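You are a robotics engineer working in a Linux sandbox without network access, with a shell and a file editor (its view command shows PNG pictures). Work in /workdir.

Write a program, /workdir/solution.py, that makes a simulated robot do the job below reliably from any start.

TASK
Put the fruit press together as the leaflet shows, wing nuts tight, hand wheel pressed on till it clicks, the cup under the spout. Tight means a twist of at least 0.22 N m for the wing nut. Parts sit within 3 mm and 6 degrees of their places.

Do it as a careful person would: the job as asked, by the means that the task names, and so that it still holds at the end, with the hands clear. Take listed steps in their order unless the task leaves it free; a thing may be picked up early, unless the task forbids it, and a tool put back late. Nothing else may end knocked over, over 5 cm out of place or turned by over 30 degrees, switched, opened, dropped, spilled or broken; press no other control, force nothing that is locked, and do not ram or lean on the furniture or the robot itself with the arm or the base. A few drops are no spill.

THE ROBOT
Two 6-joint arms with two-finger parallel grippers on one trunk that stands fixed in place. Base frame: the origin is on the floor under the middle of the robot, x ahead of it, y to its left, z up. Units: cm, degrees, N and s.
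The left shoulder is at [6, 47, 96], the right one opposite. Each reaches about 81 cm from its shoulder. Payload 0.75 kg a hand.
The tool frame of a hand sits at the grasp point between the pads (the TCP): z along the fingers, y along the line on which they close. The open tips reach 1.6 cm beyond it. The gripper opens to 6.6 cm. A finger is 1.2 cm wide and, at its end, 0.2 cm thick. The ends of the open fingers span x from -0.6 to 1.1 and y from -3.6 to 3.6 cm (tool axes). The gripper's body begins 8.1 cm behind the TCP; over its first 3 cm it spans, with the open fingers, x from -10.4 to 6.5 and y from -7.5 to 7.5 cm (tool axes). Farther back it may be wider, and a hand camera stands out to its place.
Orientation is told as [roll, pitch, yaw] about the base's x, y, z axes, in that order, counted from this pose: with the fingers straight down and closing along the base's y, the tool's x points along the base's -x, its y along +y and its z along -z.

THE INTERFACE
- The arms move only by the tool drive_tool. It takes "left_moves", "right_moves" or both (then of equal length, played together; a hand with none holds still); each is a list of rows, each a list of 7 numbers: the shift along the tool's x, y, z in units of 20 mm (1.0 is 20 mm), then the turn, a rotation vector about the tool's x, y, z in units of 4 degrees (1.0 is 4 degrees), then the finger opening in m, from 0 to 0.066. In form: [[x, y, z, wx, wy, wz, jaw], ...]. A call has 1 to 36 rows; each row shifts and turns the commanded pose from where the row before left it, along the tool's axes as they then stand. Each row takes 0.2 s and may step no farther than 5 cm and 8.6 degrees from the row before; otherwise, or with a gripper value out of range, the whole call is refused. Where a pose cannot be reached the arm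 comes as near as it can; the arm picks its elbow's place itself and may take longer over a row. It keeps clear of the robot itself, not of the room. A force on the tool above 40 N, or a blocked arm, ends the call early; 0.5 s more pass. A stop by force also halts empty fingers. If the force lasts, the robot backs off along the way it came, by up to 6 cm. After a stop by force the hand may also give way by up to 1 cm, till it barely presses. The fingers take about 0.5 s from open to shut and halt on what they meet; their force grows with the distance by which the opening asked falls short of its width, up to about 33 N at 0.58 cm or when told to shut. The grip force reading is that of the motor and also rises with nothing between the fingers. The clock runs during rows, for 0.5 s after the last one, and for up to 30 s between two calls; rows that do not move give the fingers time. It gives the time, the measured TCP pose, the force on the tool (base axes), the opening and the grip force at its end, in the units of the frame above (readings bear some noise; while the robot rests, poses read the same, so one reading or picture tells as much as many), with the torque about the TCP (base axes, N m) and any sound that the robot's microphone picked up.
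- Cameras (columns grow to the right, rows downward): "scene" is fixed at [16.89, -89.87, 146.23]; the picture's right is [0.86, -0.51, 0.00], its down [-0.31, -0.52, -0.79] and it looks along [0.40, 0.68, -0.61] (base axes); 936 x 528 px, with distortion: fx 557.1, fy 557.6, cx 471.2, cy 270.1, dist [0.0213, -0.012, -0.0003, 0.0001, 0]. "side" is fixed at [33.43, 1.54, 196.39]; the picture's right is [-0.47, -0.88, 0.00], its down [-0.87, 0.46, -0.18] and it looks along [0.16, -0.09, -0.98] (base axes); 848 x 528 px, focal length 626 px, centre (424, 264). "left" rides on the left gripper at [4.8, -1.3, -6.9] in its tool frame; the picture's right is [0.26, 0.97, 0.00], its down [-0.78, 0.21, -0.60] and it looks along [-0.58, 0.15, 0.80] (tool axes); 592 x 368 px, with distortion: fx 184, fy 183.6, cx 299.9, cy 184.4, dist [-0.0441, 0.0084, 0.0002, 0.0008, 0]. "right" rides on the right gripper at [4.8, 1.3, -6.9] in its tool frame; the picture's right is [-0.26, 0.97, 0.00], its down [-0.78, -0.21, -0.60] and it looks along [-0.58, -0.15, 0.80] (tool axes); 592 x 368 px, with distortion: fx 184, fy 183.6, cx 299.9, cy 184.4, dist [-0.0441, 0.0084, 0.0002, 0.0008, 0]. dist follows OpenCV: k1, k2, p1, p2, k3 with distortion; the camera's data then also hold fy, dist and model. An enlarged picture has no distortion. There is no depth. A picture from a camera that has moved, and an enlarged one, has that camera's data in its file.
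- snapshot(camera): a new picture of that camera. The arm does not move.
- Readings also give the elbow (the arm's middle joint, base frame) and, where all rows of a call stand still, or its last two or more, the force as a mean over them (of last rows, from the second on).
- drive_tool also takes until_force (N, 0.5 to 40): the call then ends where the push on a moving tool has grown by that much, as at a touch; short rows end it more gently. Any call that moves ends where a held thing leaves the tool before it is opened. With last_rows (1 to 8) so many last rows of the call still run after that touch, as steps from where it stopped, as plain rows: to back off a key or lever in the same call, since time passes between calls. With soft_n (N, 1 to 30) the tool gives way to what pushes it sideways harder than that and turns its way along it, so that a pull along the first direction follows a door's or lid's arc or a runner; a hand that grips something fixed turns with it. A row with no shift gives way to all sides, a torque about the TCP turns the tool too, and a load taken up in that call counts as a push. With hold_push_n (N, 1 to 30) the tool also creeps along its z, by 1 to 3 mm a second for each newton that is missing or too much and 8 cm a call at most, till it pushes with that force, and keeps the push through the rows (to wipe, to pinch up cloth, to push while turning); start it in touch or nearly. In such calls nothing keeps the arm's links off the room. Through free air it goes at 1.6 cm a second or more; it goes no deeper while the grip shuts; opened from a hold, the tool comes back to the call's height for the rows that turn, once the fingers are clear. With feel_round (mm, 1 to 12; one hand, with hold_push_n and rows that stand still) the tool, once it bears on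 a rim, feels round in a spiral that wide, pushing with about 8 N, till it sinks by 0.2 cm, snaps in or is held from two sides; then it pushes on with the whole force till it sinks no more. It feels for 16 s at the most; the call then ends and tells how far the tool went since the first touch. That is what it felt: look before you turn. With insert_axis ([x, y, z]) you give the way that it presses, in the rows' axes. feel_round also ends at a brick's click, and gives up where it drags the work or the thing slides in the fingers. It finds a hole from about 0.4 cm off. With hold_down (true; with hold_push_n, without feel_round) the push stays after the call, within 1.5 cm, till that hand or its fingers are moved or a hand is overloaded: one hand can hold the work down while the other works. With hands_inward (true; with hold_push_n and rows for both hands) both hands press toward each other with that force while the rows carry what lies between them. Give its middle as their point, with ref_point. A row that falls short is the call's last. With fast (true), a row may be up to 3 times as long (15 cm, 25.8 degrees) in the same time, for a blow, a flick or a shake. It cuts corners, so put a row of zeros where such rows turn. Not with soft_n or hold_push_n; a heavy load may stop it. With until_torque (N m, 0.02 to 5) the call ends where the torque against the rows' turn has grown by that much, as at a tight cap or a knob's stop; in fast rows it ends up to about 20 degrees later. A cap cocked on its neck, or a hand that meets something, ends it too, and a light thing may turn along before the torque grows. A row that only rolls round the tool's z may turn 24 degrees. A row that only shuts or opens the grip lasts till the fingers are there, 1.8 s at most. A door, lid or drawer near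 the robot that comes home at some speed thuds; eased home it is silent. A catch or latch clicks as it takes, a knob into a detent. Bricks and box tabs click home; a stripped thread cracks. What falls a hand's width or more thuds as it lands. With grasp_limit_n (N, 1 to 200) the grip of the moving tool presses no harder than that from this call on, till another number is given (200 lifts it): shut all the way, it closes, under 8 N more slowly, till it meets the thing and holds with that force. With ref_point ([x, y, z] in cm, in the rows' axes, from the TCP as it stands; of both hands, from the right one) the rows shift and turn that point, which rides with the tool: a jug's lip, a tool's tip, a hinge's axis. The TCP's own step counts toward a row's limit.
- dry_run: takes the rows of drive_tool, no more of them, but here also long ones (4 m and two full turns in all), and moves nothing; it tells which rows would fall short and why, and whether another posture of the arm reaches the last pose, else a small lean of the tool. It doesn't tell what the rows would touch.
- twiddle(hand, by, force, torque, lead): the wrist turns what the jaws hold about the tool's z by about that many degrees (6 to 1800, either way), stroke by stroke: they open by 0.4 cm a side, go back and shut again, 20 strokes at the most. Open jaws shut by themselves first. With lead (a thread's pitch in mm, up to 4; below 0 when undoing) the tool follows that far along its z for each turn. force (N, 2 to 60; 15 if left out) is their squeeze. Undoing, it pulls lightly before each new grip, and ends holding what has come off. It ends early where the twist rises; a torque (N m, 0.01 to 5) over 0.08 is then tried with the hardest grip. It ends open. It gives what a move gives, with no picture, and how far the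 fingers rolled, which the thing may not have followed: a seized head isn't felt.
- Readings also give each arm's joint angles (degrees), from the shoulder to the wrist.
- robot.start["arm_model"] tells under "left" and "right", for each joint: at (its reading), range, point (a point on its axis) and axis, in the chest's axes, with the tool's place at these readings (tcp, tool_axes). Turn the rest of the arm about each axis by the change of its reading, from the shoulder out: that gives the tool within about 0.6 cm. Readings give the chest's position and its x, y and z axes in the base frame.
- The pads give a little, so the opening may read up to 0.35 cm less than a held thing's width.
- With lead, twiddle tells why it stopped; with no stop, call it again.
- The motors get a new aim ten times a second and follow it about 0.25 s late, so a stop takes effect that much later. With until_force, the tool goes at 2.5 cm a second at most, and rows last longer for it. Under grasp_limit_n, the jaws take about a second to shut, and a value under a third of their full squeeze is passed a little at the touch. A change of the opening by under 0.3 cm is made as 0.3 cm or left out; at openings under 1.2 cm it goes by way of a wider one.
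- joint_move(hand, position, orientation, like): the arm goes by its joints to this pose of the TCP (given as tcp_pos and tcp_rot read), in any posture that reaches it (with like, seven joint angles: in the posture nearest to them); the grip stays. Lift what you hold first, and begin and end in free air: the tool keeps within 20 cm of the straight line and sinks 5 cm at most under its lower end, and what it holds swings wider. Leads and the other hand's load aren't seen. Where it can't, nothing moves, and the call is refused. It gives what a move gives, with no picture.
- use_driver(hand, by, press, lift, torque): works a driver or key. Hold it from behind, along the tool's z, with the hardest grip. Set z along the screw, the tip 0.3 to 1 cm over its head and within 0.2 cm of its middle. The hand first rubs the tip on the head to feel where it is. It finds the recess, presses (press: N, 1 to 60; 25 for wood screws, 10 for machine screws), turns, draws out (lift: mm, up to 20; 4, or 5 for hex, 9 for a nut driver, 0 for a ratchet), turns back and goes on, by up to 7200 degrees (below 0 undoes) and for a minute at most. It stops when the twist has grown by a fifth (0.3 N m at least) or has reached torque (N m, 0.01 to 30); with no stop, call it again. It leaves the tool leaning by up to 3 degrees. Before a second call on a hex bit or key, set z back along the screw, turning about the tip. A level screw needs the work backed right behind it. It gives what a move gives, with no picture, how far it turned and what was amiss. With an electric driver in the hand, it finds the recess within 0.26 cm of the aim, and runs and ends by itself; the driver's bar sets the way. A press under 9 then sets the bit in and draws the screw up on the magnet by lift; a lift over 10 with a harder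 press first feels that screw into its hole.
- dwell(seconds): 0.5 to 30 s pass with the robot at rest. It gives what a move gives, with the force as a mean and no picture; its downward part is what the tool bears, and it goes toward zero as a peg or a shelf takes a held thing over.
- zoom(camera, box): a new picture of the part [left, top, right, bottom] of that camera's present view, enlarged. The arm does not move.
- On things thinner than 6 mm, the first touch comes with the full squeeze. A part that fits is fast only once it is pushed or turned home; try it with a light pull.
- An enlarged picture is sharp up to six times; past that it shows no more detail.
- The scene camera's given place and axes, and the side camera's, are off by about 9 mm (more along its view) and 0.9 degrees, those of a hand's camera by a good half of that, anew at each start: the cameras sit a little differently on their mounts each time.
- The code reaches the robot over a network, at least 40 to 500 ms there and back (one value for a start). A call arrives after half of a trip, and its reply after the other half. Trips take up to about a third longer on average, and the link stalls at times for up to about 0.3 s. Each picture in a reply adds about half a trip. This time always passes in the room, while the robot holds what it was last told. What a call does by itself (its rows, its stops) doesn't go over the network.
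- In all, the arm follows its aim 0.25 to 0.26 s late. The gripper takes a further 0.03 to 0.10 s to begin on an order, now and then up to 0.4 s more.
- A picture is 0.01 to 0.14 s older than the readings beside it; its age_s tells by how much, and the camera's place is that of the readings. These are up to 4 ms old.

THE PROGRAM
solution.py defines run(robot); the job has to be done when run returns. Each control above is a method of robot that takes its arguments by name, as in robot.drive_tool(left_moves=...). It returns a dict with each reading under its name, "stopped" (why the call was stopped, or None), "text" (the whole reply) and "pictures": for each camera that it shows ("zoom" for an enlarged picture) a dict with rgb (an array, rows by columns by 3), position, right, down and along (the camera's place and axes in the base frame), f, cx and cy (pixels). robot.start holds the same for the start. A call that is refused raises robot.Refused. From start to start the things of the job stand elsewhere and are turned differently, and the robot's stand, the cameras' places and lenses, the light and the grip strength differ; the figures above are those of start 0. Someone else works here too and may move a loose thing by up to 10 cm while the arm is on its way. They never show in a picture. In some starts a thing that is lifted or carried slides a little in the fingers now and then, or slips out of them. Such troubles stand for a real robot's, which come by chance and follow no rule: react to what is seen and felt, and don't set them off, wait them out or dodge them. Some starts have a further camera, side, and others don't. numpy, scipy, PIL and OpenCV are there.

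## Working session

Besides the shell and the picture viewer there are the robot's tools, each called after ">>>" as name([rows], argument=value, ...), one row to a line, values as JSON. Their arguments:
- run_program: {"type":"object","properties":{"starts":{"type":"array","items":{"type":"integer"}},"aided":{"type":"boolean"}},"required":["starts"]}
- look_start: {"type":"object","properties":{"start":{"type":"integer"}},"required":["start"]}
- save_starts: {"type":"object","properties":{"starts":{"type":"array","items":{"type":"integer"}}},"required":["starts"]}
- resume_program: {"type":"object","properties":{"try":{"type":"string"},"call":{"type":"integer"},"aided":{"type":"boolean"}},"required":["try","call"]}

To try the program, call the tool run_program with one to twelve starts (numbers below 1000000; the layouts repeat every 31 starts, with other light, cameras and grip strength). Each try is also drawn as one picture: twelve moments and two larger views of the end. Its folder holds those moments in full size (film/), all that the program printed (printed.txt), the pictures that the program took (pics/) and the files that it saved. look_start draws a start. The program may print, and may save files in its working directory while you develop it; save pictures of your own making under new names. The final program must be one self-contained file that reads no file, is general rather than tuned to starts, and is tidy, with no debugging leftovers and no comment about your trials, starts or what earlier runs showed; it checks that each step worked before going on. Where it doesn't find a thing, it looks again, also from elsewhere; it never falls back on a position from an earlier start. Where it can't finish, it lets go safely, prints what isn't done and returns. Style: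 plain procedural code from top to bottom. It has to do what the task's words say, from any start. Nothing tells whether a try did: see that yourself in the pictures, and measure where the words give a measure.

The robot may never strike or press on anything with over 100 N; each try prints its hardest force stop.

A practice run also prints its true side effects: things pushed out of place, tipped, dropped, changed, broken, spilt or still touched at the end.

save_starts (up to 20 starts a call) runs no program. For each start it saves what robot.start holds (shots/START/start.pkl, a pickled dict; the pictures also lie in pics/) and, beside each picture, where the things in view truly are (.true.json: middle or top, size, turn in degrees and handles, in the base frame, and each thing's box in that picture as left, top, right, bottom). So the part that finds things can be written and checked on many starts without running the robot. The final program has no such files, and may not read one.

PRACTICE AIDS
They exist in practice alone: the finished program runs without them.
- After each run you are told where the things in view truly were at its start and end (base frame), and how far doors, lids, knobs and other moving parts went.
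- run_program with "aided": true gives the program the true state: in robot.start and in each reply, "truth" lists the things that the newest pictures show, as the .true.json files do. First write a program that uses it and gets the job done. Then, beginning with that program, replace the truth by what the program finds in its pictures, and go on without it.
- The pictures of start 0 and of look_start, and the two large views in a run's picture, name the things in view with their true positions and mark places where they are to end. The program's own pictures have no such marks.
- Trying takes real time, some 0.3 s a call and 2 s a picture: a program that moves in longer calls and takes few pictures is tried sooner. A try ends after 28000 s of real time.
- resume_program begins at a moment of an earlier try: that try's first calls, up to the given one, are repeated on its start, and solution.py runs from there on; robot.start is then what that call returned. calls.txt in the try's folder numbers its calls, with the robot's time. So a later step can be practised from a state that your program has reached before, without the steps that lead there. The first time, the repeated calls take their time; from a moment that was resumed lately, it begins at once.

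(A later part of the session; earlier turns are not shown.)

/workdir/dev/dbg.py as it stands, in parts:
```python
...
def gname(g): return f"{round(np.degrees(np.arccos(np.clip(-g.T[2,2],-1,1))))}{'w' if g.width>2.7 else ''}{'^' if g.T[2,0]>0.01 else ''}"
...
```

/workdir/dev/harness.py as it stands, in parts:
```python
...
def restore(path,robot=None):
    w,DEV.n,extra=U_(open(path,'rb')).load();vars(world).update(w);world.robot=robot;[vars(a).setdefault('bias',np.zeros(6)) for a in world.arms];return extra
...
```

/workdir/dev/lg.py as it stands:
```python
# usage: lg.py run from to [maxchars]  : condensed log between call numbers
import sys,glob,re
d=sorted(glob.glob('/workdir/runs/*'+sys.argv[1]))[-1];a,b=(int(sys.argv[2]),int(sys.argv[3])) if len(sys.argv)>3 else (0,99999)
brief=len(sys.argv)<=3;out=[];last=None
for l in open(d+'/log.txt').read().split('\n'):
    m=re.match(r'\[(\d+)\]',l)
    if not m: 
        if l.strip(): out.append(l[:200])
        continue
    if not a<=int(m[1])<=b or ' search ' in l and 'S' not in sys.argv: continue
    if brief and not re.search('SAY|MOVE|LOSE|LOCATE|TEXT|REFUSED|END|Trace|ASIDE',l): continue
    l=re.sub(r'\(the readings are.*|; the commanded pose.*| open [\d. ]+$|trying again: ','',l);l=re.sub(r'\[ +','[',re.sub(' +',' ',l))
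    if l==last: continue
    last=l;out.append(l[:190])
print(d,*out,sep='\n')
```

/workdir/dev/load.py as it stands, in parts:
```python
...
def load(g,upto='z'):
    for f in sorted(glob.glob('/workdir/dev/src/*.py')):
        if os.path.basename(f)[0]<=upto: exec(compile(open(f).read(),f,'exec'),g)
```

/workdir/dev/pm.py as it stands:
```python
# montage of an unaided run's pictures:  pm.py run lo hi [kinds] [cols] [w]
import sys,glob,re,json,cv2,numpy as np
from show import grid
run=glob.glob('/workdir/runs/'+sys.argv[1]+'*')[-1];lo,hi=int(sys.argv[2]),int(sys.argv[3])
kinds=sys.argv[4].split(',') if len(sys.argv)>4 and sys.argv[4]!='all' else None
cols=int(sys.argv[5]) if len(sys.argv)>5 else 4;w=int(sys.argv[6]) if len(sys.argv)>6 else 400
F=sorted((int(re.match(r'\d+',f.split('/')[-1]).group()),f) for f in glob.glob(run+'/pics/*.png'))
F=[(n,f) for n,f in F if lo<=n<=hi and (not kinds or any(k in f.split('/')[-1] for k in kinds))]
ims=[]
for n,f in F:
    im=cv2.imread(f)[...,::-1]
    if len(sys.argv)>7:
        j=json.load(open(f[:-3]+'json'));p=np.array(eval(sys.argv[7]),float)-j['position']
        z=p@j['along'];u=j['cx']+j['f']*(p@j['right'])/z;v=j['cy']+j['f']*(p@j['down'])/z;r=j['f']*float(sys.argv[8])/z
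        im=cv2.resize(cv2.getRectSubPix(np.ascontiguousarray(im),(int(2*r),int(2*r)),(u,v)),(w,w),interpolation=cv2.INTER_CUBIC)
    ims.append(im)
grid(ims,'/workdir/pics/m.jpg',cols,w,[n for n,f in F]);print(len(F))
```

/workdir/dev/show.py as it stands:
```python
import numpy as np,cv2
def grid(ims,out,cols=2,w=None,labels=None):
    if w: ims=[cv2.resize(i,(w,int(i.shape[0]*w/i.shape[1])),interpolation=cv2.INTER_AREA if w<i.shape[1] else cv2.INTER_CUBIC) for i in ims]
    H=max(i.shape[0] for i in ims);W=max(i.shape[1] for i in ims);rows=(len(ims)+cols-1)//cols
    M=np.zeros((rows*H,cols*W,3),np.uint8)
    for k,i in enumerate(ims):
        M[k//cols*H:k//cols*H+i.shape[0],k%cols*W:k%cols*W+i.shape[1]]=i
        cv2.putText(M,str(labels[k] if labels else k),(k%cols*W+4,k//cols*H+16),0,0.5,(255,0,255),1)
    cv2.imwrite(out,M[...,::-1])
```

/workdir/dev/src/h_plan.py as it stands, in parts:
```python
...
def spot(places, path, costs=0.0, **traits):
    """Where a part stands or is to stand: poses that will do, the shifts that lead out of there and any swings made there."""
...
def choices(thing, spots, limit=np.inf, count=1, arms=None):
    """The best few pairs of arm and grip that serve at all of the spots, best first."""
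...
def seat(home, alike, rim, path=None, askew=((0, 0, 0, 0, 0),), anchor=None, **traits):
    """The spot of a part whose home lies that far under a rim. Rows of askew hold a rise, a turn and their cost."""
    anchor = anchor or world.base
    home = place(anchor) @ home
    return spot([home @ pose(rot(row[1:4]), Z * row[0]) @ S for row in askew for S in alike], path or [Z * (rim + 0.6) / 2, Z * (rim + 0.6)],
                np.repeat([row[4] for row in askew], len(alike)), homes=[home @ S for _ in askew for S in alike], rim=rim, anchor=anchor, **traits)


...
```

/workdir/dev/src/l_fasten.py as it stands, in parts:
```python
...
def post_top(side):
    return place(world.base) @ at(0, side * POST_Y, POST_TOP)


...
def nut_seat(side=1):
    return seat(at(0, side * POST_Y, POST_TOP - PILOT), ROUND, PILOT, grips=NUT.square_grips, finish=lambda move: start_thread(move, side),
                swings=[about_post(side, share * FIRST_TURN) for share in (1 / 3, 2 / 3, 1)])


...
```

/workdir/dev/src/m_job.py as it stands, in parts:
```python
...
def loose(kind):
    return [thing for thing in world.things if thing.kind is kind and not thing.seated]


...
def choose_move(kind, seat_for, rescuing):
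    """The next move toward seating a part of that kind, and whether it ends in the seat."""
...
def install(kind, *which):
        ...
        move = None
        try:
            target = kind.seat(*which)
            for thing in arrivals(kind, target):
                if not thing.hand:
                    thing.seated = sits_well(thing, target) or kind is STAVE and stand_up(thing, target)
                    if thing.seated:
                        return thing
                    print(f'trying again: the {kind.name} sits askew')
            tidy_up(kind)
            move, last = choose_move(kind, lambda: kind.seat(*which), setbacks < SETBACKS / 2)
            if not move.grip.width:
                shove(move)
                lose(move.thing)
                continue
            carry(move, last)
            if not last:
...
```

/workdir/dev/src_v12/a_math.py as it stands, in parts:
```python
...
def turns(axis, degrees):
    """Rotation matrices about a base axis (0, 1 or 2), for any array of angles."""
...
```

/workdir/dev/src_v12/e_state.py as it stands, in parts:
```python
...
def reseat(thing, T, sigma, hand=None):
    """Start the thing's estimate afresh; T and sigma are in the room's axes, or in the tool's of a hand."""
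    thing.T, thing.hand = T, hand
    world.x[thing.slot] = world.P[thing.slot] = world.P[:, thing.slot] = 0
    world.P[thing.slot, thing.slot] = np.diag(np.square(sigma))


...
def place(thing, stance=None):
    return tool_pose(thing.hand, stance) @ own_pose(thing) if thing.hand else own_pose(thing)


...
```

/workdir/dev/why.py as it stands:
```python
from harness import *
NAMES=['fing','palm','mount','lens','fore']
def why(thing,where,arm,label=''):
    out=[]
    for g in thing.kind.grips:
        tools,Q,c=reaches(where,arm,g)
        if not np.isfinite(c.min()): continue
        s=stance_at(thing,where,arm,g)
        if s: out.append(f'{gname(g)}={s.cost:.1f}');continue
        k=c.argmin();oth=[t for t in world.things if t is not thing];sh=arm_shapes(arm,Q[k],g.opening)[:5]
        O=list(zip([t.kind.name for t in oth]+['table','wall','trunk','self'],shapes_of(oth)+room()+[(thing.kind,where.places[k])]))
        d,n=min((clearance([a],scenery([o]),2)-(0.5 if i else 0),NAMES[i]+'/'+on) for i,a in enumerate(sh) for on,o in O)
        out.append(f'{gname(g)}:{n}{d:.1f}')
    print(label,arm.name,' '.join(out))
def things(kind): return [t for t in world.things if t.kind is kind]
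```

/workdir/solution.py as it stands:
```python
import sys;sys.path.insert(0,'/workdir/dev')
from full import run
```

```bash
cd /workdir/dev; python lg.py 060_start1011 0 9999 | grep -v "^\[[0-9]*\] stave\|^\[[0-9]*\] rack"; python lg.py 060_start1017 0 9999 | grep -v "^\[[0-9]*\] stave\|^\[[0-9]*\] rack"; python lg.py 060_start1019 100 9999
```

```text
/workdir/runs/060_start1011
[24] misfit left base 350 q0.34 s0.6 [-0.61 -1. -0.22 -0.95 0.67 0.12]
[24] misfit left base 350 q0.38 s1.2 [-0.27 -1. -0.86 -0.69 1.02 -0.06]
[24] misfit left base 350 q0.39 s1.1 [-0.37 -1.63 0.69 -1.58 0.58 0.08]
[26] misfit right rack 350 q0.46 s1.1 [-0.1 -0.01 0.08 0.08 0.02 0.13]
[26] misfit right rack 350 q0.45 s2.4 [-0.27 -0.07 0.04 0.03 -0.01 0.45]
[26] misfit right rack 282 q0.50 s0.5 [-0.01 -0. -0.02 0.01 0.02 0.04]
[29] misfit left rack 350 q0.47 s1.5 [-0. -0.01 0.17 -0.13 0.04 0.01]
[29] misfit left rack 299 q0.39 s0.2 [-0.01 -0. 0.01 -0.01 0. -0.01]
[32] misfit right yoke 293 q0.43 s1.2 [-0.04 0.02 -0. -0.01 -0.02 0.04]
[32] misfit right yoke 315 q0.46 s1.6 [-0.05 0.02 -0.02 -0.04 -0.01 0.04]
[32] misfit right yoke 350 q0.44 s1.2 [-0. 0.01 -0.07 -0.05 0.06 0.01]
[32] misfit right yoke 311 q0.50 s0.9 [-0.01 0. -0.04 -0.03 0.04 0.01]
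[34] misfit left wheel 350 q0.48 s0.3 [0. 0. -0.01 0.03 -0. 0. ]
[34] misfit left wheel 350 q0.48 s0.4 [0.01 -0.01 -0.01 0.02 0.01 0.01]
[34] misfit left wheel 98 q0.23 s0.4 [0.01 -0.01 0.01 -0. 0. 0.01]
[41] misfit left cup 339 q0.36 s0.3 [0. 0. 0.01 -0.01 -0.01 -0.07]
[41] misfit left cup 337 q0.49 s0.5 [0. 0. 0.01 -0.01 0.01 -0.08]
[48] misfit right sleeve 64 q0.33 s0.2 [0. -0. -0.01 -0. 0. -0.01]
[48] misfit left sleeve 120 q0.38 s0.1 [0. 0. -0. 0. -0.01 0.01]
[51] misfit left sleeve 118 q0.42 s0.2 [-0. -0. 0.01 -0. 0. -0.01]
[51] misfit left sleeve 121 q0.39 s0.4 [0.01 0. 0. 0. -0. 0. ]
[51] base [65.39 0.11 73.98] 0 
[51] leaflet [87.67 -2.85 74. ] -3 
[51] yoke [74.55 12.79 74.02] -109 
[51] wheel [48.4 -29.51 73.99] 79 
[51] hoop [76.15 -26.85 73.98] -149 
[51] strainer [44.66 35.36 74.02] 37 
[51] cup [49.96 5.13 73.99] 154 
[51] nut [55.3 45.82 74.84] 121 
[51] nut [57.21 -18.48 74.85] -127 
[51] sleeve [60.02 8.33 74. ] 95 
[51] sleeve [61. -12.65 74.02] 0 
[51] lost []
[51] == CHECKPOINT 1 survey real 201 cpu 75 mem 339
[53] MOVE strainer left 0 cost 14.7 [44.66 35.36] relay [45.89 14. ] askew [0. 0.] gc 0.0
[64] held 1.48 [-0.04 0.13 -0.02 -0.2 -0.21 0.13]
[69] seat look True left doubt [-0.18 0.15 -0.04] err[0.09 -0.15 0.23] tilt 1/1
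[73] lower True [-0.13 -0.02 -0.16] [-3.6, 3.4, 8.7]
[80] inspect strainer [-19.71 13.95 0.23] lean 2.0 err[0.01 0. 0.23] tilt 0/2
[82] MOVE strainer right 58^ cost 10.7 [45.82 14.06] direct askew [0. 0.1] gc 1.3
[93] held 1.46 [0.08 -0.07 -0.06 0.61 0.15 -0.15]
[98] seat look True right doubt [0.02 -0.02 -0. ] err[0.02 -0.03 -0.06] tilt 0/2
[101] seat look True right doubt [-0.01 0.03 -0. ] err[-0.03 -0.09 -0.01] tilt 2/0
[104] seat look True right doubt [0.01 -0.03 0. ] err[-0. -0.09 -0.06] tilt 2/0
[104] SAY the strainer sits badly in the fingers
[104] PUT ASIDE
[107] seat look True right doubt [-0.19 -0.14 -0.03] err[-0.08 -0.17 0.05] tilt 2/0
[111] lower True [-0.22 0.02 0.03] [-4.8, -1.4, 7.0]
[117] MOVE strainer right 58^ cost 12.4 [45.98 -42. ] direct askew [0. 0.1] gc 1.3
[128] held 1.48 [0.02 0.01 -0.13 0.11 0.13 -0.21]
[133] seat look True right doubt [-0.01 0.03 0. ] err[0.03 0.08 0.1 ] tilt 1/1
[140] seat look True scene right side doubt [-0.01 -0. 0.01] err[-0.04 -0.01 0.08] tilt 1/2
[143] peck True [0.01 -0.02 -1.34]
[145] lower True [-0.17 -0.09 -0.18] [-7.2, -6.9, 4.1]
[153] inspect strainer [0.21 -0.09 5.77] lean 0.6 err[0.02 -0. 0.17] tilt 0/1
[153] == CHECKPOINT 2 install real 397 cpu 90 mem 339
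[153] == CHECKPOINT 3 pocket_order real 404 cpu 97 mem 339
[155] MOVE stave left 58w cost 22.0 [57.13 38.69] direct askew [13. 15.4] gc 3.7
[167] held 2.69 [-0.06 -0.08 0.05 0.61 -0.16 0.64]
[173] seat look True left doubt [-0.15 -0.29 -0. ] err[0.52 0.09 0.27] tilt 16/16
[179] seat look True scene left side doubt [0.01 0. -0.01] err[-0. -0.06 -0.12] tilt 16/16
[187] peck False [-0.08 -0.03 -1.32]
[194] seat look True scene left side doubt [0. 0.02 0. ] err[0.07 -0.03 -0.06] tilt 18/18
[197] seat look True right doubt [0.01 0.02 -0. ] err[0.06 -0.01 -0.09] tilt 18/18
[207] peck False [0.08 -0.12 -0.54]
[214] seat look True scene right left side doubt [-0.01 -0.01 0.01] err[0.03 -0.03 0.02] tilt 21/21
[217] peck True [0. -0.06 -0.32]
[221] lower True [-0.44 0.09 -0.28] [-4.1, 5.4, 7.2]
[226] seat look True scene right left side doubt [0.01 0.01 -0.01] err[0.03 0.03 0.01] tilt 18/18
[226] GONE [-0.2 0.06 -0.16] entry 0.67 lean 18.3 err[0.03 0.03 0.01] tilt 18/18
[234] inspect stave [5.45 -1.74 6.93] lean 17.8 err[0.05 0. 0.02] tilt 18/18
[240] inspect stave [5.49 -1.65 6.94] lean 17.9 err[0.06 0.07 0.02] tilt 18/18
[240] SHOVE MOVE right [2.59 -1.55 -0. ]
[249] TEXT drive_tool stopped in row 14 (right hand): the force on the tool passed its limit at 46 N 
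[249] SAY the arm met something on its way
[253] misfit right base 33 q0.15 s0.9 [-0.05 -0.02 -0.2 -0.19 0.23 0.05]
[253] misfit side stave 148 q0.43 s0.8 [0.01 0. -0. 0.04 0.07 0. ]
[253] inspect stave [5.37 -1.75 5.57] lean 0.7 err[0.03 -0.06 -0.03] tilt 0/1
[253] == CHECKPOINT 4 install real 607 cpu 115 mem 339
[253] END real 607 cpu 115
/workdir/runs/060_start1017
[24] misfit left base 350 q0.38 s1.0 [0.58 0.99 -0.56 0.29 0.65 1.84]
[24] misfit left base 350 q0.40 s1.7 [0.24 -0.18 -1.33 0.94 0.68 0.22]
[24] misfit left base 350 q0.37 s1.5 [0.01 -0.5 0.55 -0.56 0.21 -0.12]
[26] misfit right rack 350 q0.47 s2.8 [-0.16 -0.01 0.14 0.09 0.1 0.09]
[28] misfit left rack 350 q0.41 s0.7 [0.04 0. 0.07 -0.06 0.04 0.04]
[28] misfit left rack 350 q0.48 s0.4 [0.01 0.01 0.06 -0.06 0.01 0.01]
[30] misfit right yoke 327 q0.47 s0.2 [-0. 0. -0. -0. -0.01 -0. ]
[30] misfit right yoke 350 q0.49 s0.6 [0. 0. 0.03 0.02 -0.05 0. ]
[31] misfit left wheel 350 q0.41 s0.4 [-0.01 0. -0.02 0.02 -0.02 -0.02]
[31] misfit left wheel 350 q0.40 s1.1 [-0.04 -0. 0.07 -0.05 0.04 -0.04]
[31] misfit left wheel 350 q0.29 s0.7 [-0.01 -0. 0.05 -0.03 0.02 -0.01]
[34] misfit left hoop 290 q0.39 s0.8 [-0.02 -0.01 0.03 -0.03 -0.03 -0.14]
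[34] misfit left hoop 265 q0.39 s0.1 [-0.01 0. -0. 0. -0. 0.06]
[42] misfit right nut 109 q0.30 s1.3 [0.28 0.11 0.17 0.12 -0.2 8.11]
[42] misfit right nut 95 q0.27 s0.9 [0.03 -0.12 0.02 0.03 -0.03 7.47]
[47] misfit right sleeve 120 q0.24 s0.9 [-0.03 -0.08 0.04 -0.01 0.02 1.35]
[47] misfit right sleeve 120 q0.16 s0.6 [0. -0.04 0.03 -0. -0.01 0.87]
[50] misfit left sleeve 107 q0.32 s0.4 [0.01 0. -0. 0. 0.01 -0.07]
[50] misfit right sleeve 121 q0.37 s0.1 [0. 0. 0. 0.01 -0. -0. ]
[50] misfit right sleeve 120 q0.42 s0.4 [0. -0.01 -0. -0.02 -0. 0.02]
[50] misfit right sleeve 120 q0.27 s0.4 [-0. 0.01 -0. 0. 0.01 0.12]
[50] base [55.17 -10.02 73.99] 0 
[50] leaflet [75.66 -11.02 74. ] -7 
[50] yoke [63.2 5.12 74. ] -90 
[50] wheel [37.84 -48.5 73.99] -27 
[50] hoop [64.08 -32.33 74.01] 164 
[50] strainer [53.79 35.01 74.02] 23 
[50] cup [52.91 7.04 74.01] 63 
[50] nut [39.42 4.18 74.84] -13 
[50] nut [32.68 -19.13 74.84] 105 
[50] sleeve [39.13 -15.53 74.01] 112 
[50] sleeve [42.27 -24.36 73.99] 100 
[50] lost []
[50] == CHECKPOINT 1 survey real 198 cpu 75 mem 336
[52] MOVE strainer left 12 cost 4.6 [53.79 35.01] relay [35.67 -4. ] askew [0. 0.] gc 0.3
[64] held 1.46 [0. -0.13 0.07 -0.13 -0.1 0.3 ]
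[69] seat look True left doubt [-0.12 0.21 -0.06] err[0.08 0.14 0.23] tilt 0/1
[73] lower True [-0.16 0.2 -0.22] [-2.7, 5.3, 7.5]
[79] inspect strainer [-19.46 5.85 0.14] lean 0.8 err[0.05 -0.04 0.14] tilt 0/1
[81] MOVE strainer right 12 cost 0.3 [35.67 -4.07] direct askew [0. 0.1] gc 0.3
[93] held 1.46 [-0.24 -0.06 -0.02 0.01 -0.65 0.31]
[98] seat look True right doubt [-0.01 0.03 0. ] err[-0.01 -0.03 0.18] tilt 2/2
[104] seat look True scene right side doubt [0. -0.01 -0. ] err[0.02 -0.05 0.08] tilt 1/1
[109] peck True [-0.02 0.12 -1.34]
[111] lower True [-0.23 0.01 -0.15] [3.2, 2.2, 7.5]
[118] inspect strainer [0.24 -0.03 5.68] lean 2.6 err[0.1 0.1 0.08] tilt 0/3
[118] == CHECKPOINT 2 install real 320 cpu 84 mem 336
[118] == CHECKPOINT 3 pocket_order real 348 cpu 110 mem 336
[121] inspect sleeve [-16.03 -5.49 0.01] lean 0.1 err[-0.03 0.01 0.01] tilt 0/0
[121] MOVE stave right 33w^ cost 2.7 [49.32 -32.59] direct askew [0. 0.1] gc 1.2
[133] held 2.69 [-0.09 0.06 -0.05 -0.39 -0.03 0.29]
[140] seat look True right doubt [-0. -0. 0.03] err[-0.04 -0.03 -0.1 ] tilt 1/1
[146] seat look True scene right doubt [-0.02 -0. -0.01] err[-0.03 -0.05 0.03] tilt 2/1
[148] peck True [-0.09 -0.01 -1.19]
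[150] lower True [-0.24 -0.05 -0.12] [3.7, 4.1, 7.8]
[153] seat look True scene right doubt [-0.02 -0.01 -0. ] err[0.09 0.03 -0.05] tilt 1/1
[153] GONE [-0.21 -0.02 -0.02] entry 1.92 lean 1.0 err[0.09 0.03 -0.05] tilt 1/1
[159] inspect stave [5.27 -1.78 5.5 ] lean 0.2 err[-0.03 0.03 -0.1 ] tilt 0/0
[159] == CHECKPOINT 4 install real 457 cpu 122 mem 336
[159] END real 457 cpu 122
/workdir/runs/060_start1019
[100] seat look True scene right doubt [-0.01 0. 0. ] err[-0.02 0.05 0.11] tilt 1/1
[106] peck True [0.03 0.03 -1.37]
[108] lower True [-0.05 0.06 -0.19] [-2.2, -0.3, 6.0]
[114] inspect strainer [0.05 0.04 5.74] lean 2.3 err[-0.07 0.2 0.14] tilt 0/2
[114] == CHECKPOINT 2 install real 304 cpu 79 mem 332
[114] == CHECKPOINT 3 pocket_order real 341 cpu 112 mem 332
[116] MOVE stave right 58w cost 3.1 [51.65 -40.17] direct askew [0. 0.1] gc 1.8
[128] held 2.68 [0.07 0.12 0. -0.17 0.04 -0.3 ]
[132] TEXT drive_tool None right hand out of reach, approached as far as the arm can: row 10 (row 10: the arm can't take that pose from this posture; short by 1.5 cm and 4.0 degrees)
[136] seat look True right doubt [-0.03 0.3 -0.01] err[0.22 -0.16 -0.05] tilt 1/1
[141] seat look True scene right doubt [-0.01 0.03 0.02] err[-0.03 0.03 -0.02] tilt 0/0
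[144] peck True [-0.05 -0.02 -1.48]
[146] lower True [-0.15 0.07 -0.12] [-5.5, -4.8, 5.6]
[149] seat look True scene right doubt [-0.02 0.02 0. ] err[-0.14 0.14 0.06] tilt 0/2
[149] GONE [-0.15 -0.03 -0.24] entry 1.92 lean 2.0 err[-0.14 0.14 0.06] tilt 0/2
[157] inspect stave [5.34 -1.7 5.52] lean 0.5 err[-0.02 -0.02 -0.08] tilt 0/1
[157] == CHECKPOINT 4 install real 452 cpu 121 mem 332
[157] END real 452 cpu 121
```

```bash
cd /workdir/dev; cat > t_17.py <<'E'
from why import *
DEV.log=open('/dev/null','w')
restore(sorted(glob.glob('/workdir/runs/060_start1017/ck_*.pkl'),key=os.path.getmtime)[-1])
def seat_all(upto):
    for kind,*w in [(STAVE,k) for k in range(10) if k!=9]+[(HOOP,),(SLEEVE,1),(SLEEVE,-1),(YOKE,)][:upto]:
        t=loose(kind)[0];reseat(t,kind.seat(*w).homes[0],STANDING);t.seated=True
seat_all(4)
n1,n2=things(NUT)
for n in (n1,n2): print(place(n))
reseat(n1,post_top(1)@at(z=-0.92),STANDING);n1.seated=True
import time
for roll in (0,20,-20):
  T0=place(n2)
  for dyaw in (-10,0,10):
    T=T0.copy();T[:3,:3]=turns(2,dyaw)@T[:3,:3];reseat(n2,T@at(yaw=roll),STANDING)
    t0=time.time()
    try:
        m,last=choose_move(NUT,lambda:nut_seat(-1),True);print(roll,dyaw,m.arm.name,gname(m.grip),round(m.cost,1),last,m.put.spot.places[0][:2,3],round(time.time()-t0))
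    except Setback as e: print(roll,dyaw,e,round(time.time()-t0))
  reseat(n2,T0,STANDING)
for m in choices(n2,[nut_seat(-1)],count=8): print(m.arm.name,gname(m.grip),round(m.cost,1))
E
python t_17.py
```

```text
[[ 0.97 -0.   -0.23 39.29]
 [-0.23  0.   -0.97  4.29]
 [ 0.    1.    0.   74.84]
 [ 0.    0.    0.    1.  ]]
[[ -0.26  -0.     0.97  32.57]
 [  0.97  -0.     0.26 -19.  ]
 [  0.     1.     0.    74.84]
 [  0.     0.     0.     1.  ]]
0 -10 right 90w 4.0 True [ 55.04 -19.66] 1
0 0 right 90w 3.9 True [ 55.04 -19.66] 1
0 10 right 90w 3.9 True [ 55.04 -19.66] 1
20 -10 right 90w 3.7 True [ 55.04 -19.66] 0
20 0 right 90w 3.7 True [ 55.04 -19.66] 0
20 10 right 90w 3.6 True [ 55.04 -19.66] 1
-20 -10 right 90w 3.8 True [ 55.04 -19.66] 1
-20 0 right 90w 3.8 True [ 55.04 -19.66] 1
-20 10 right 90w 3.8 True [ 55.04 -19.66] 1
right 90w 0.3
right 80w 0.3
right 90w 0.3
right 90w 0.3
right 80w 0.5
right 100w 0.6
right 100w 0.7
right 100w 0.7
```

```bash
cd /workdir/dev; python pm.py 059_start1017 41 58 zoom 4 330; cp ../pics/m.jpg ../pics/a.jpg;  python pm.py 059_start1017 1026 1029 zoom 4 330; python - <<'E'
import cv2,numpy as np
cv2.imwrite('/workdir/pics/m.jpg',np.vstack([cv2.imread('/workdir/pics/a.jpg'),cv2.imread('/workdir/pics/m.jpg')]))
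E
```

```text
13
4
```

View /workdir/pics/m.jpg

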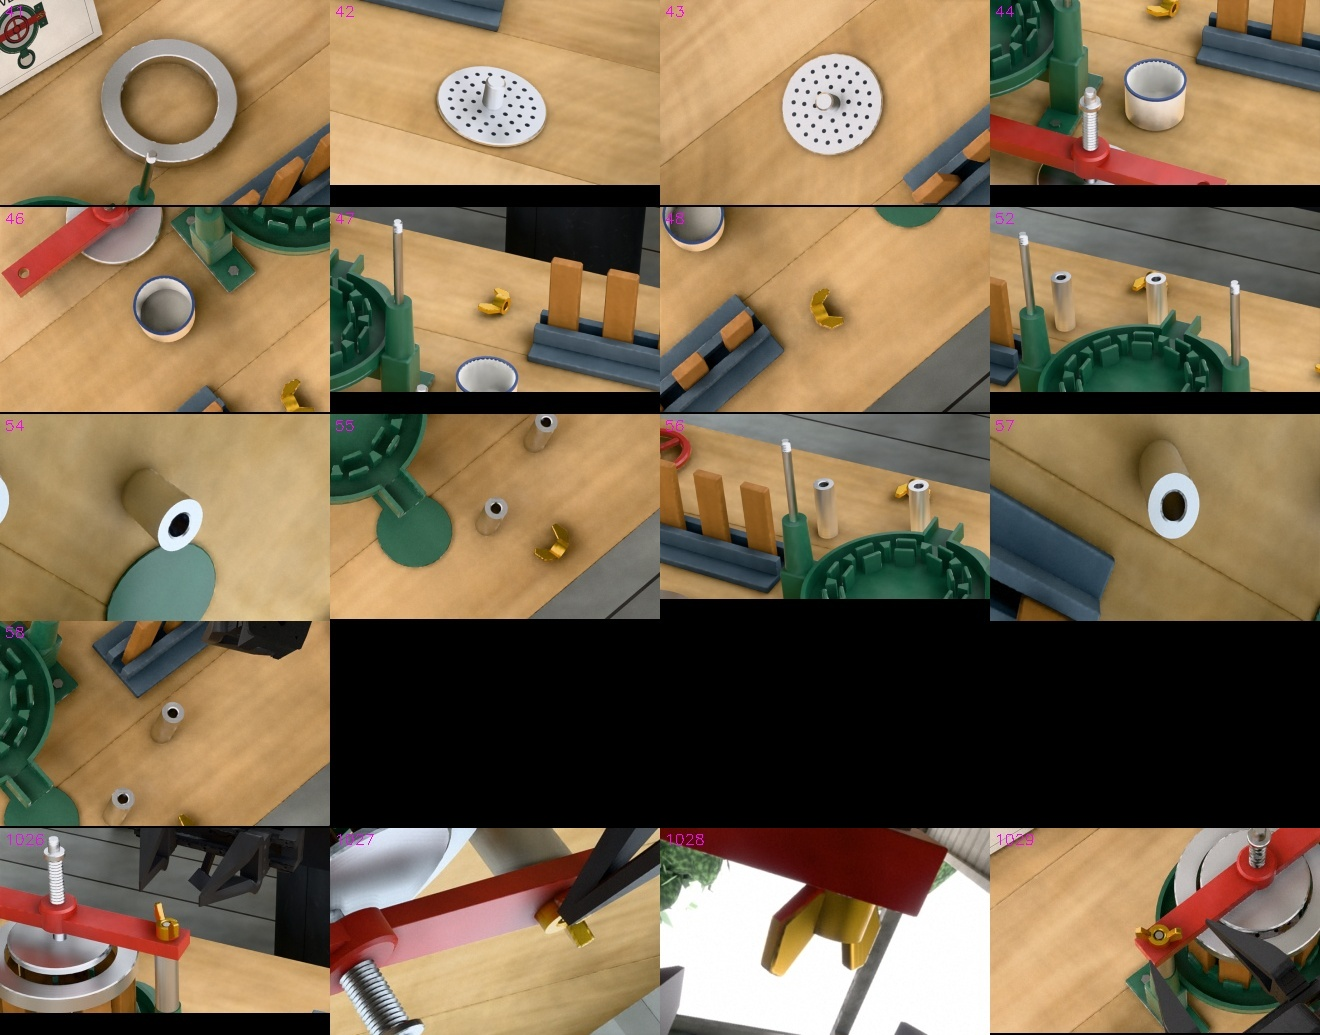

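```bash
cd /workdir/runs/059_start1017; sed -n 24,62p calls.txt | tr '\n' ';'; echo; ls pics | grep png | sort -n | sed -n 13,40p | tr '\n' ' '; echo; grep -n "search nut\|search sleeve" ../060_start1017/log.txt; cd /workdir/dev; cat > t_v.py <<'E'
import json,glob,numpy as np,cv2
for f in sorted(glob.glob('/workdir/runs/059_start1017/pics/0[3-6]?_zoom.json')):
    j=json.load(open(f));h,w=cv2.imread(f[:-4]+'png').shape[:2]
    d=np.array(j['along'])+np.array(j['right'])*(w/2-j['cx'])/j['f']+np.array(j['down'])*(h/2-j['cy'])/j['f'];p=np.array(j['position'])
    print(f[-13:-10],p.round(),(p+d*(75.5-p[2])/d[2]).round(1))
E
python t_v.py
```

```text
24 21.8 s joint_move;25 38.2 s zoom;26 38.4 s zoom;27 45.8 s zoom;28 46.0 s zoom;29 53.9 s zoom;30 54.1 s zoom;31 57.7 s zoom;32 60.4 s zoom;33 60.5 s zoom;34 60.7 s zoom;35 64.6 s zoom;36 64.7 s zoom;37 68.6 s zoom;38 68.8 s zoom;39 72.9 s zoom;40 73.0 s zoom;41 80.3 s drive_tool;42 81.3 s drive_tool;43 86.3 s zoom;44 86.4 s zoom;45 86.6 s zoom;46 90.7 s zoom;47 90.8 s zoom;48 90.9 s zoom;49 92.1 s snapshot;50 92.2 s snapshot;51 100.6 s drive_tool;52 101.8 s drive_tool;53 105.0 s drive_tool;54 106.0 s drive_tool;55 106.1 s zoom;56 107.5 s drive_tool;57 109.9 s drive_tool;58 112.3 s drive_tool;59 112.3 s zoom;60 113.8 s drive_tool;61 116.2 s drive_tool;62 117.3 s drive_tool;
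024_right.png 026_right.png 028_zoom.png 030_zoom.png 031_zoom.png 033_zoom.png 034_zoom.png 036_zoom.png 037_zoom.png 038_zoom.png 040_zoom.png 041_zoom.png 042_zoom.png 043_zoom.png 044_zoom.png 046_zoom.png 047_zoom.png 048_zoom.png 052_zoom.png 054_zoom.png 055_zoom.png 056_zoom.png 057_zoom.png 058_zoom.png 059_scene.png 060_side.png 067_zoom.png 072_zoom.png 
29:[38]  search nut 10 39.5,4.1,74.8 -16 s0.77|55.3,-16.3,74.8 -88 s0.57 2.9s
30:[40]  search nut 2 39.5,4.1,74.8 -14 s0.99|42.6,7.4,74.8 69 s0.20 0.5s
31:[40]  search nut 10 55.3,-16.3,74.8 -88 s0.57|32.6,-19.3,74.8 108 s0.50 2.7s
32:[42]  search nut 10 55.3,-16.4,74.8 -88 s0.57|50.7,-17.3,74.8 33 s0.33 1.9s
35:[44]  search nut 2 32.7,-19.2,74.8 103 s0.82|26.7,-17.2,74.8 159 s0.15 0.5s
36:[44]  search sleeve 10 39.1,-15.5,74.0 -84 s1.15|42.3,-24.4,74.0 -110 s1.11 3.0s
37:[47]  search sleeve 3 39.1,-15.5,74.0 110 s1.06|38.3,-10.6,74.0 159 s0.22 0.6s
40:[47]  search sleeve 10 42.4,-24.0,74.0 -52 s0.87|75.2,-30.7,74.0 -47 s0.39 2.5s
41:[50]  search sleeve 3 42.3,-24.4,74.0 102 s1.22|39.5,-28.3,74.0 38 s0.24 0.8s
030 [ 27.  18. 187.] [40.2 23.3 75.5]
031 [147.  40. 166.] [ 43.9 -40.6  75.5]
033 [ 27.  18. 187.] [ 48.5 -37.5  75.5]
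034 [147.  40. 166.] [59.2  4.4 75.5]
036 [ 27.  18. 187.] [62.8  6.5 75.5]
037 [ 27.  18. 187.] [ 36.3 -46.7  75.5]
038 [147.  40. 166.] [ 64.7 -31.1  75.5]
040 [ 24. -46. 119.] [ 62.2 -33.   75.5]
041 [ 27.  18. 187.] [ 62.3 -30.1  75.5]
042 [147.  40. 166.] [53.9 36.2 75.5]
043 [ 27.  18. 187.] [52.2 36.8 75.5]
044 [147.  40. 166.] [52.3  7.7 75.5]
046 [ 27.  18. 187.] [51.3  8.5 75.5]
047 [147.  40. 166.] [39.9  4.1 75.5]
048 [ 27.  18. 187.] [37.4  4.6 75.5]
052 [147.  40. 166.] [ 37.1 -16.   75.5]
054 [ 38. -29. 104.] [ 39.6 -14.1  75.5]
055 [ 27.  18. 187.] [ 37.4 -14.8  75.5]
056 [147.  40. 166.] [ 40.5 -24.8  75.5]
057 [ 38. -29. 104.] [ 43.9 -24.   75.5]
058 [ 27.  18. 187.] [ 41.  -23.3  75.5]
067 [47. 35. 87.] [53.5 35.5 75.5]
```

```bash
cd /workdir/dev; python pm.py 059_start1014 600 1000 side 5 300 "[44,-10,78]" 20
```

```text
6
```

View /workdir/pics/m.jpg

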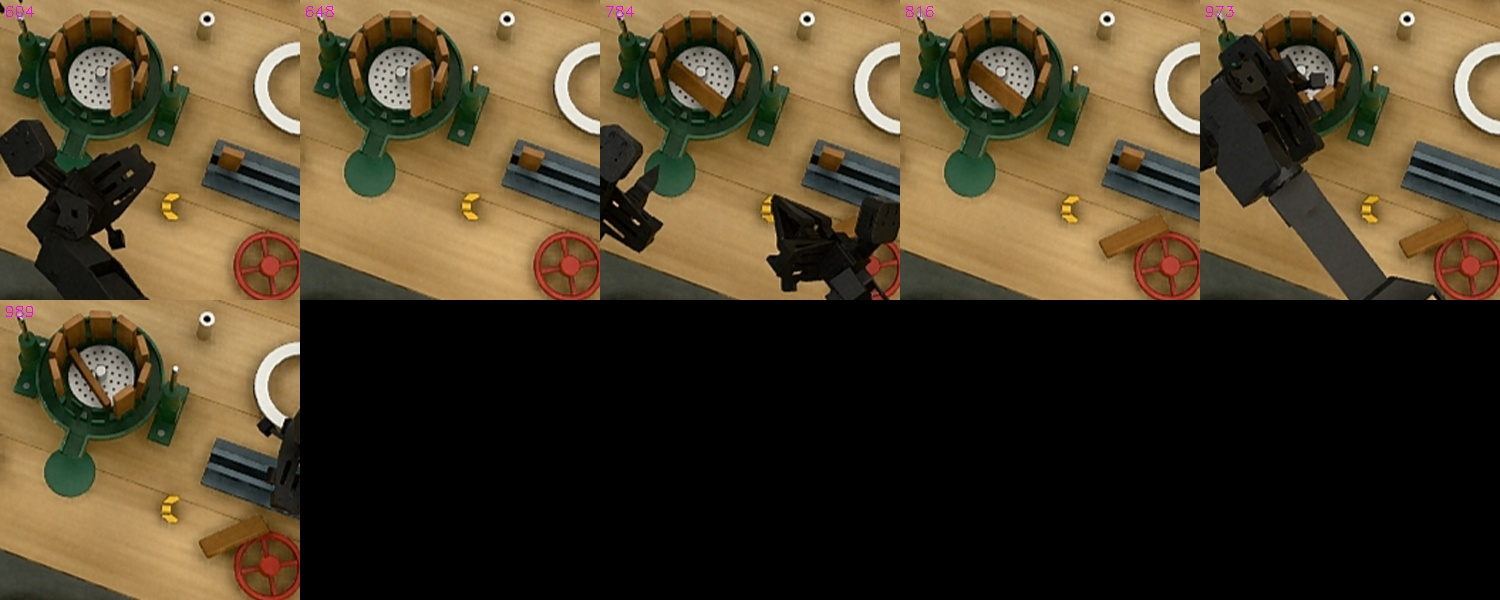

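```bash
cd /workdir/runs; for d in 04[3-9]* 05[0-3]*; do [ -f $d/log.txt ] && grep -H "slipped out" $d/log.txt | sed 's/trying again: //' | while IFS= read l; do n=$(echo "$l" | sed 's/.*:\[\([0-9]*\)\].*/\1/'); echo "$l" | cut -c1-90; grep "^$n " $d/readings.txt | cut -c1-130; grep "^\[$n\].*LOSE" $d/log.txt; grep "LOCATE" $d/log.txt | awk -v n=$n -F'[][]' '$2>n{print; exit}'; done; done 2>/dev/null | head -90; ls -d 04[3-9]* 05[0-3]* | wc -l; cat 058*/printed.txt 059*/printed.txt 2>/dev/null | grep -c slipped
```

```text
047_start30/log.txt:[241] SAY the nut slipped out of the fingers
[241]   LOSE nut [ 38.01 -10.08 104.32]
[247]   LOCATE nut True [ 29.7  -10.47  74.84]
048_start48/log.txt:[498] SAY the stave slipped out of the fingers
498 1018.8 glide<fetch<install<fill_pockets l [58.01, 42.55, 87.2] [1.9, -66.3, -25.0] F [0.6, 0.2, 1.3] [0.01, 0.09, 0.0] 0.0 sto
[498]   LOSE stave [59.13 43.89 77.84]
[503]   LOCATE stave True [52.79 29.57 74.5 ]
049_start63/log.txt:[1016] SAY the nut slipped out of the fingers
1016 1860.5 run_up<settle<thread_in<deliver<carry<install r [51.39, -6.87, 96.72] [102.6, -84.8, -29.3] F [1.7, 1.4, 1.3] [0.02, 0
[1016]   LOSE nut [50.77 -4.9  94.62]
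[1031]   LOCATE nut True [46.37 -7.89 76.22]
049_start65/log.txt:[736] SAY the nut slipped out of the fingers
736 1549.7 run_up<settle<thread_in<deliver<carry<install l [48.36, 5.81, 97.66] [-102.0, -86.7, 90.4] F [0.7, 0.4, 1.4] [0.03, 0.1
[736]   LOSE nut [50.12  4.49 94.48]
[771]   LOCATE nut True [32.28 27.17 74.84]
049_start65/log.txt:[853] SAY the nut slipped out of the fingers
853 1783.9 sweep<travel<near<deliver<carry<install l [46.57, 2.16, 101.4] [49.5, -75.7, -83.0] F [-0.4, -0.1, -0.6] [-0.04, -0.02,
[853]   LOSE nut [48.12  1.33 98.53]
[882]   LOCATE nut True [54.7   6.99 74.  ]
050_start43/log.txt:[138] SAY the yoke slipped out of the fingers
138 247.8 sweep<travel<near<deliver<carry<install l [64.76, 9.07, 105.1] [-12.8, -75.2, -18.4] F [0.6, 0.0, -0.1] [-0.04, 0.02, -0
[138]   LOSE yoke [66.66  7.78 96.97]
[144]   LOCATE yoke True [68.75 15.64 74.  ]
050_start45/log.txt:[158] SAY the yoke slipped out of the fingers
158 291.1 draw_out<put_aside<tidy_up<install l [49.57, -9.12, 97.14] [4.0, -41.0, -62.0] F [5.7, -7.9, 0.7] [0.08, 0.15, -0.05] 0.
[158]   LOSE yoke [49.32 -8.09 88.86]
051_start85/log.txt:[73] SAY the strainer slipped out of the fingers
73 137.1 sweep<travel<near<deliver<carry<install l [72.61, 31.23, 97.06] [-2.9, -42.3, 10.6] F [1.0, 0.4, 0.5] [0.08, 0.1, 0.01] 0
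[73]   LOSE strainer [72.8  31.34 92.36]
[78]   LOCATE strainer True [79.13 30.24 73.99]
67
0
```

```bash
cd /workdir/dev; wc -l src/*.py; cat cfg.py; cat build.py; cat patch.py
```

```text
   105 src/a_math.py
   160 src/b_solids.py
    68 src/c_kinematics.py
   111 src/d_parts.py
   139 src/e_state.py
   181 src/f_vision.py
   101 src/g_search.py
   526 src/h_plan.py
   201 src/i_motion.py
   289 src/j_look.py
   343 src/k_handle.py
   169 src/l_fasten.py
   168 src/m_job.py
  2561 total
STOP=4
import glob,sys
s=''.join(open(f).read() for f in sorted(glob.glob('/workdir/dev/src/*.py')))
compile(s,'solution.py','exec')
if sys.argv[1:]==['dev']: s="import sys;sys.path.insert(0,'/workdir/dev')\nfrom full import run\n"
open('/workdir/solution.py','w').write(s)
print(len(s.splitlines()),'lines')
import sys
def sub(f,a,b,n=1):
    p='/workdir/dev/src/'+f if not f.startswith('/') else f
    import glob
    p=glob.glob(p+'*')[0];s=open(p).read()
    assert s.count(a)==n,(f,s.count(a),a)
    open(p,'w').write(s.replace(a,b))
def func(f,name,new):
    import glob,re
    p=glob.glob('/workdir/dev/src/'+f+'*')[0];s=open(p).read()
    m=re.search(r'^def '+name+r'\(.*?(?=^\S|\Z)',s.replace('\n','\n'),re.S|re.M)
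    i=s.index('def '+name+'(') if s.startswith('def '+name+'(') else s.index('\ndef '+name+'(')+1
    m=re.search(r'\n\n\n|\n*\Z',s[i:]);j=i+m.start()
    open(p,'w').write(s[:i]+new.strip('\n')+s[j:])
```

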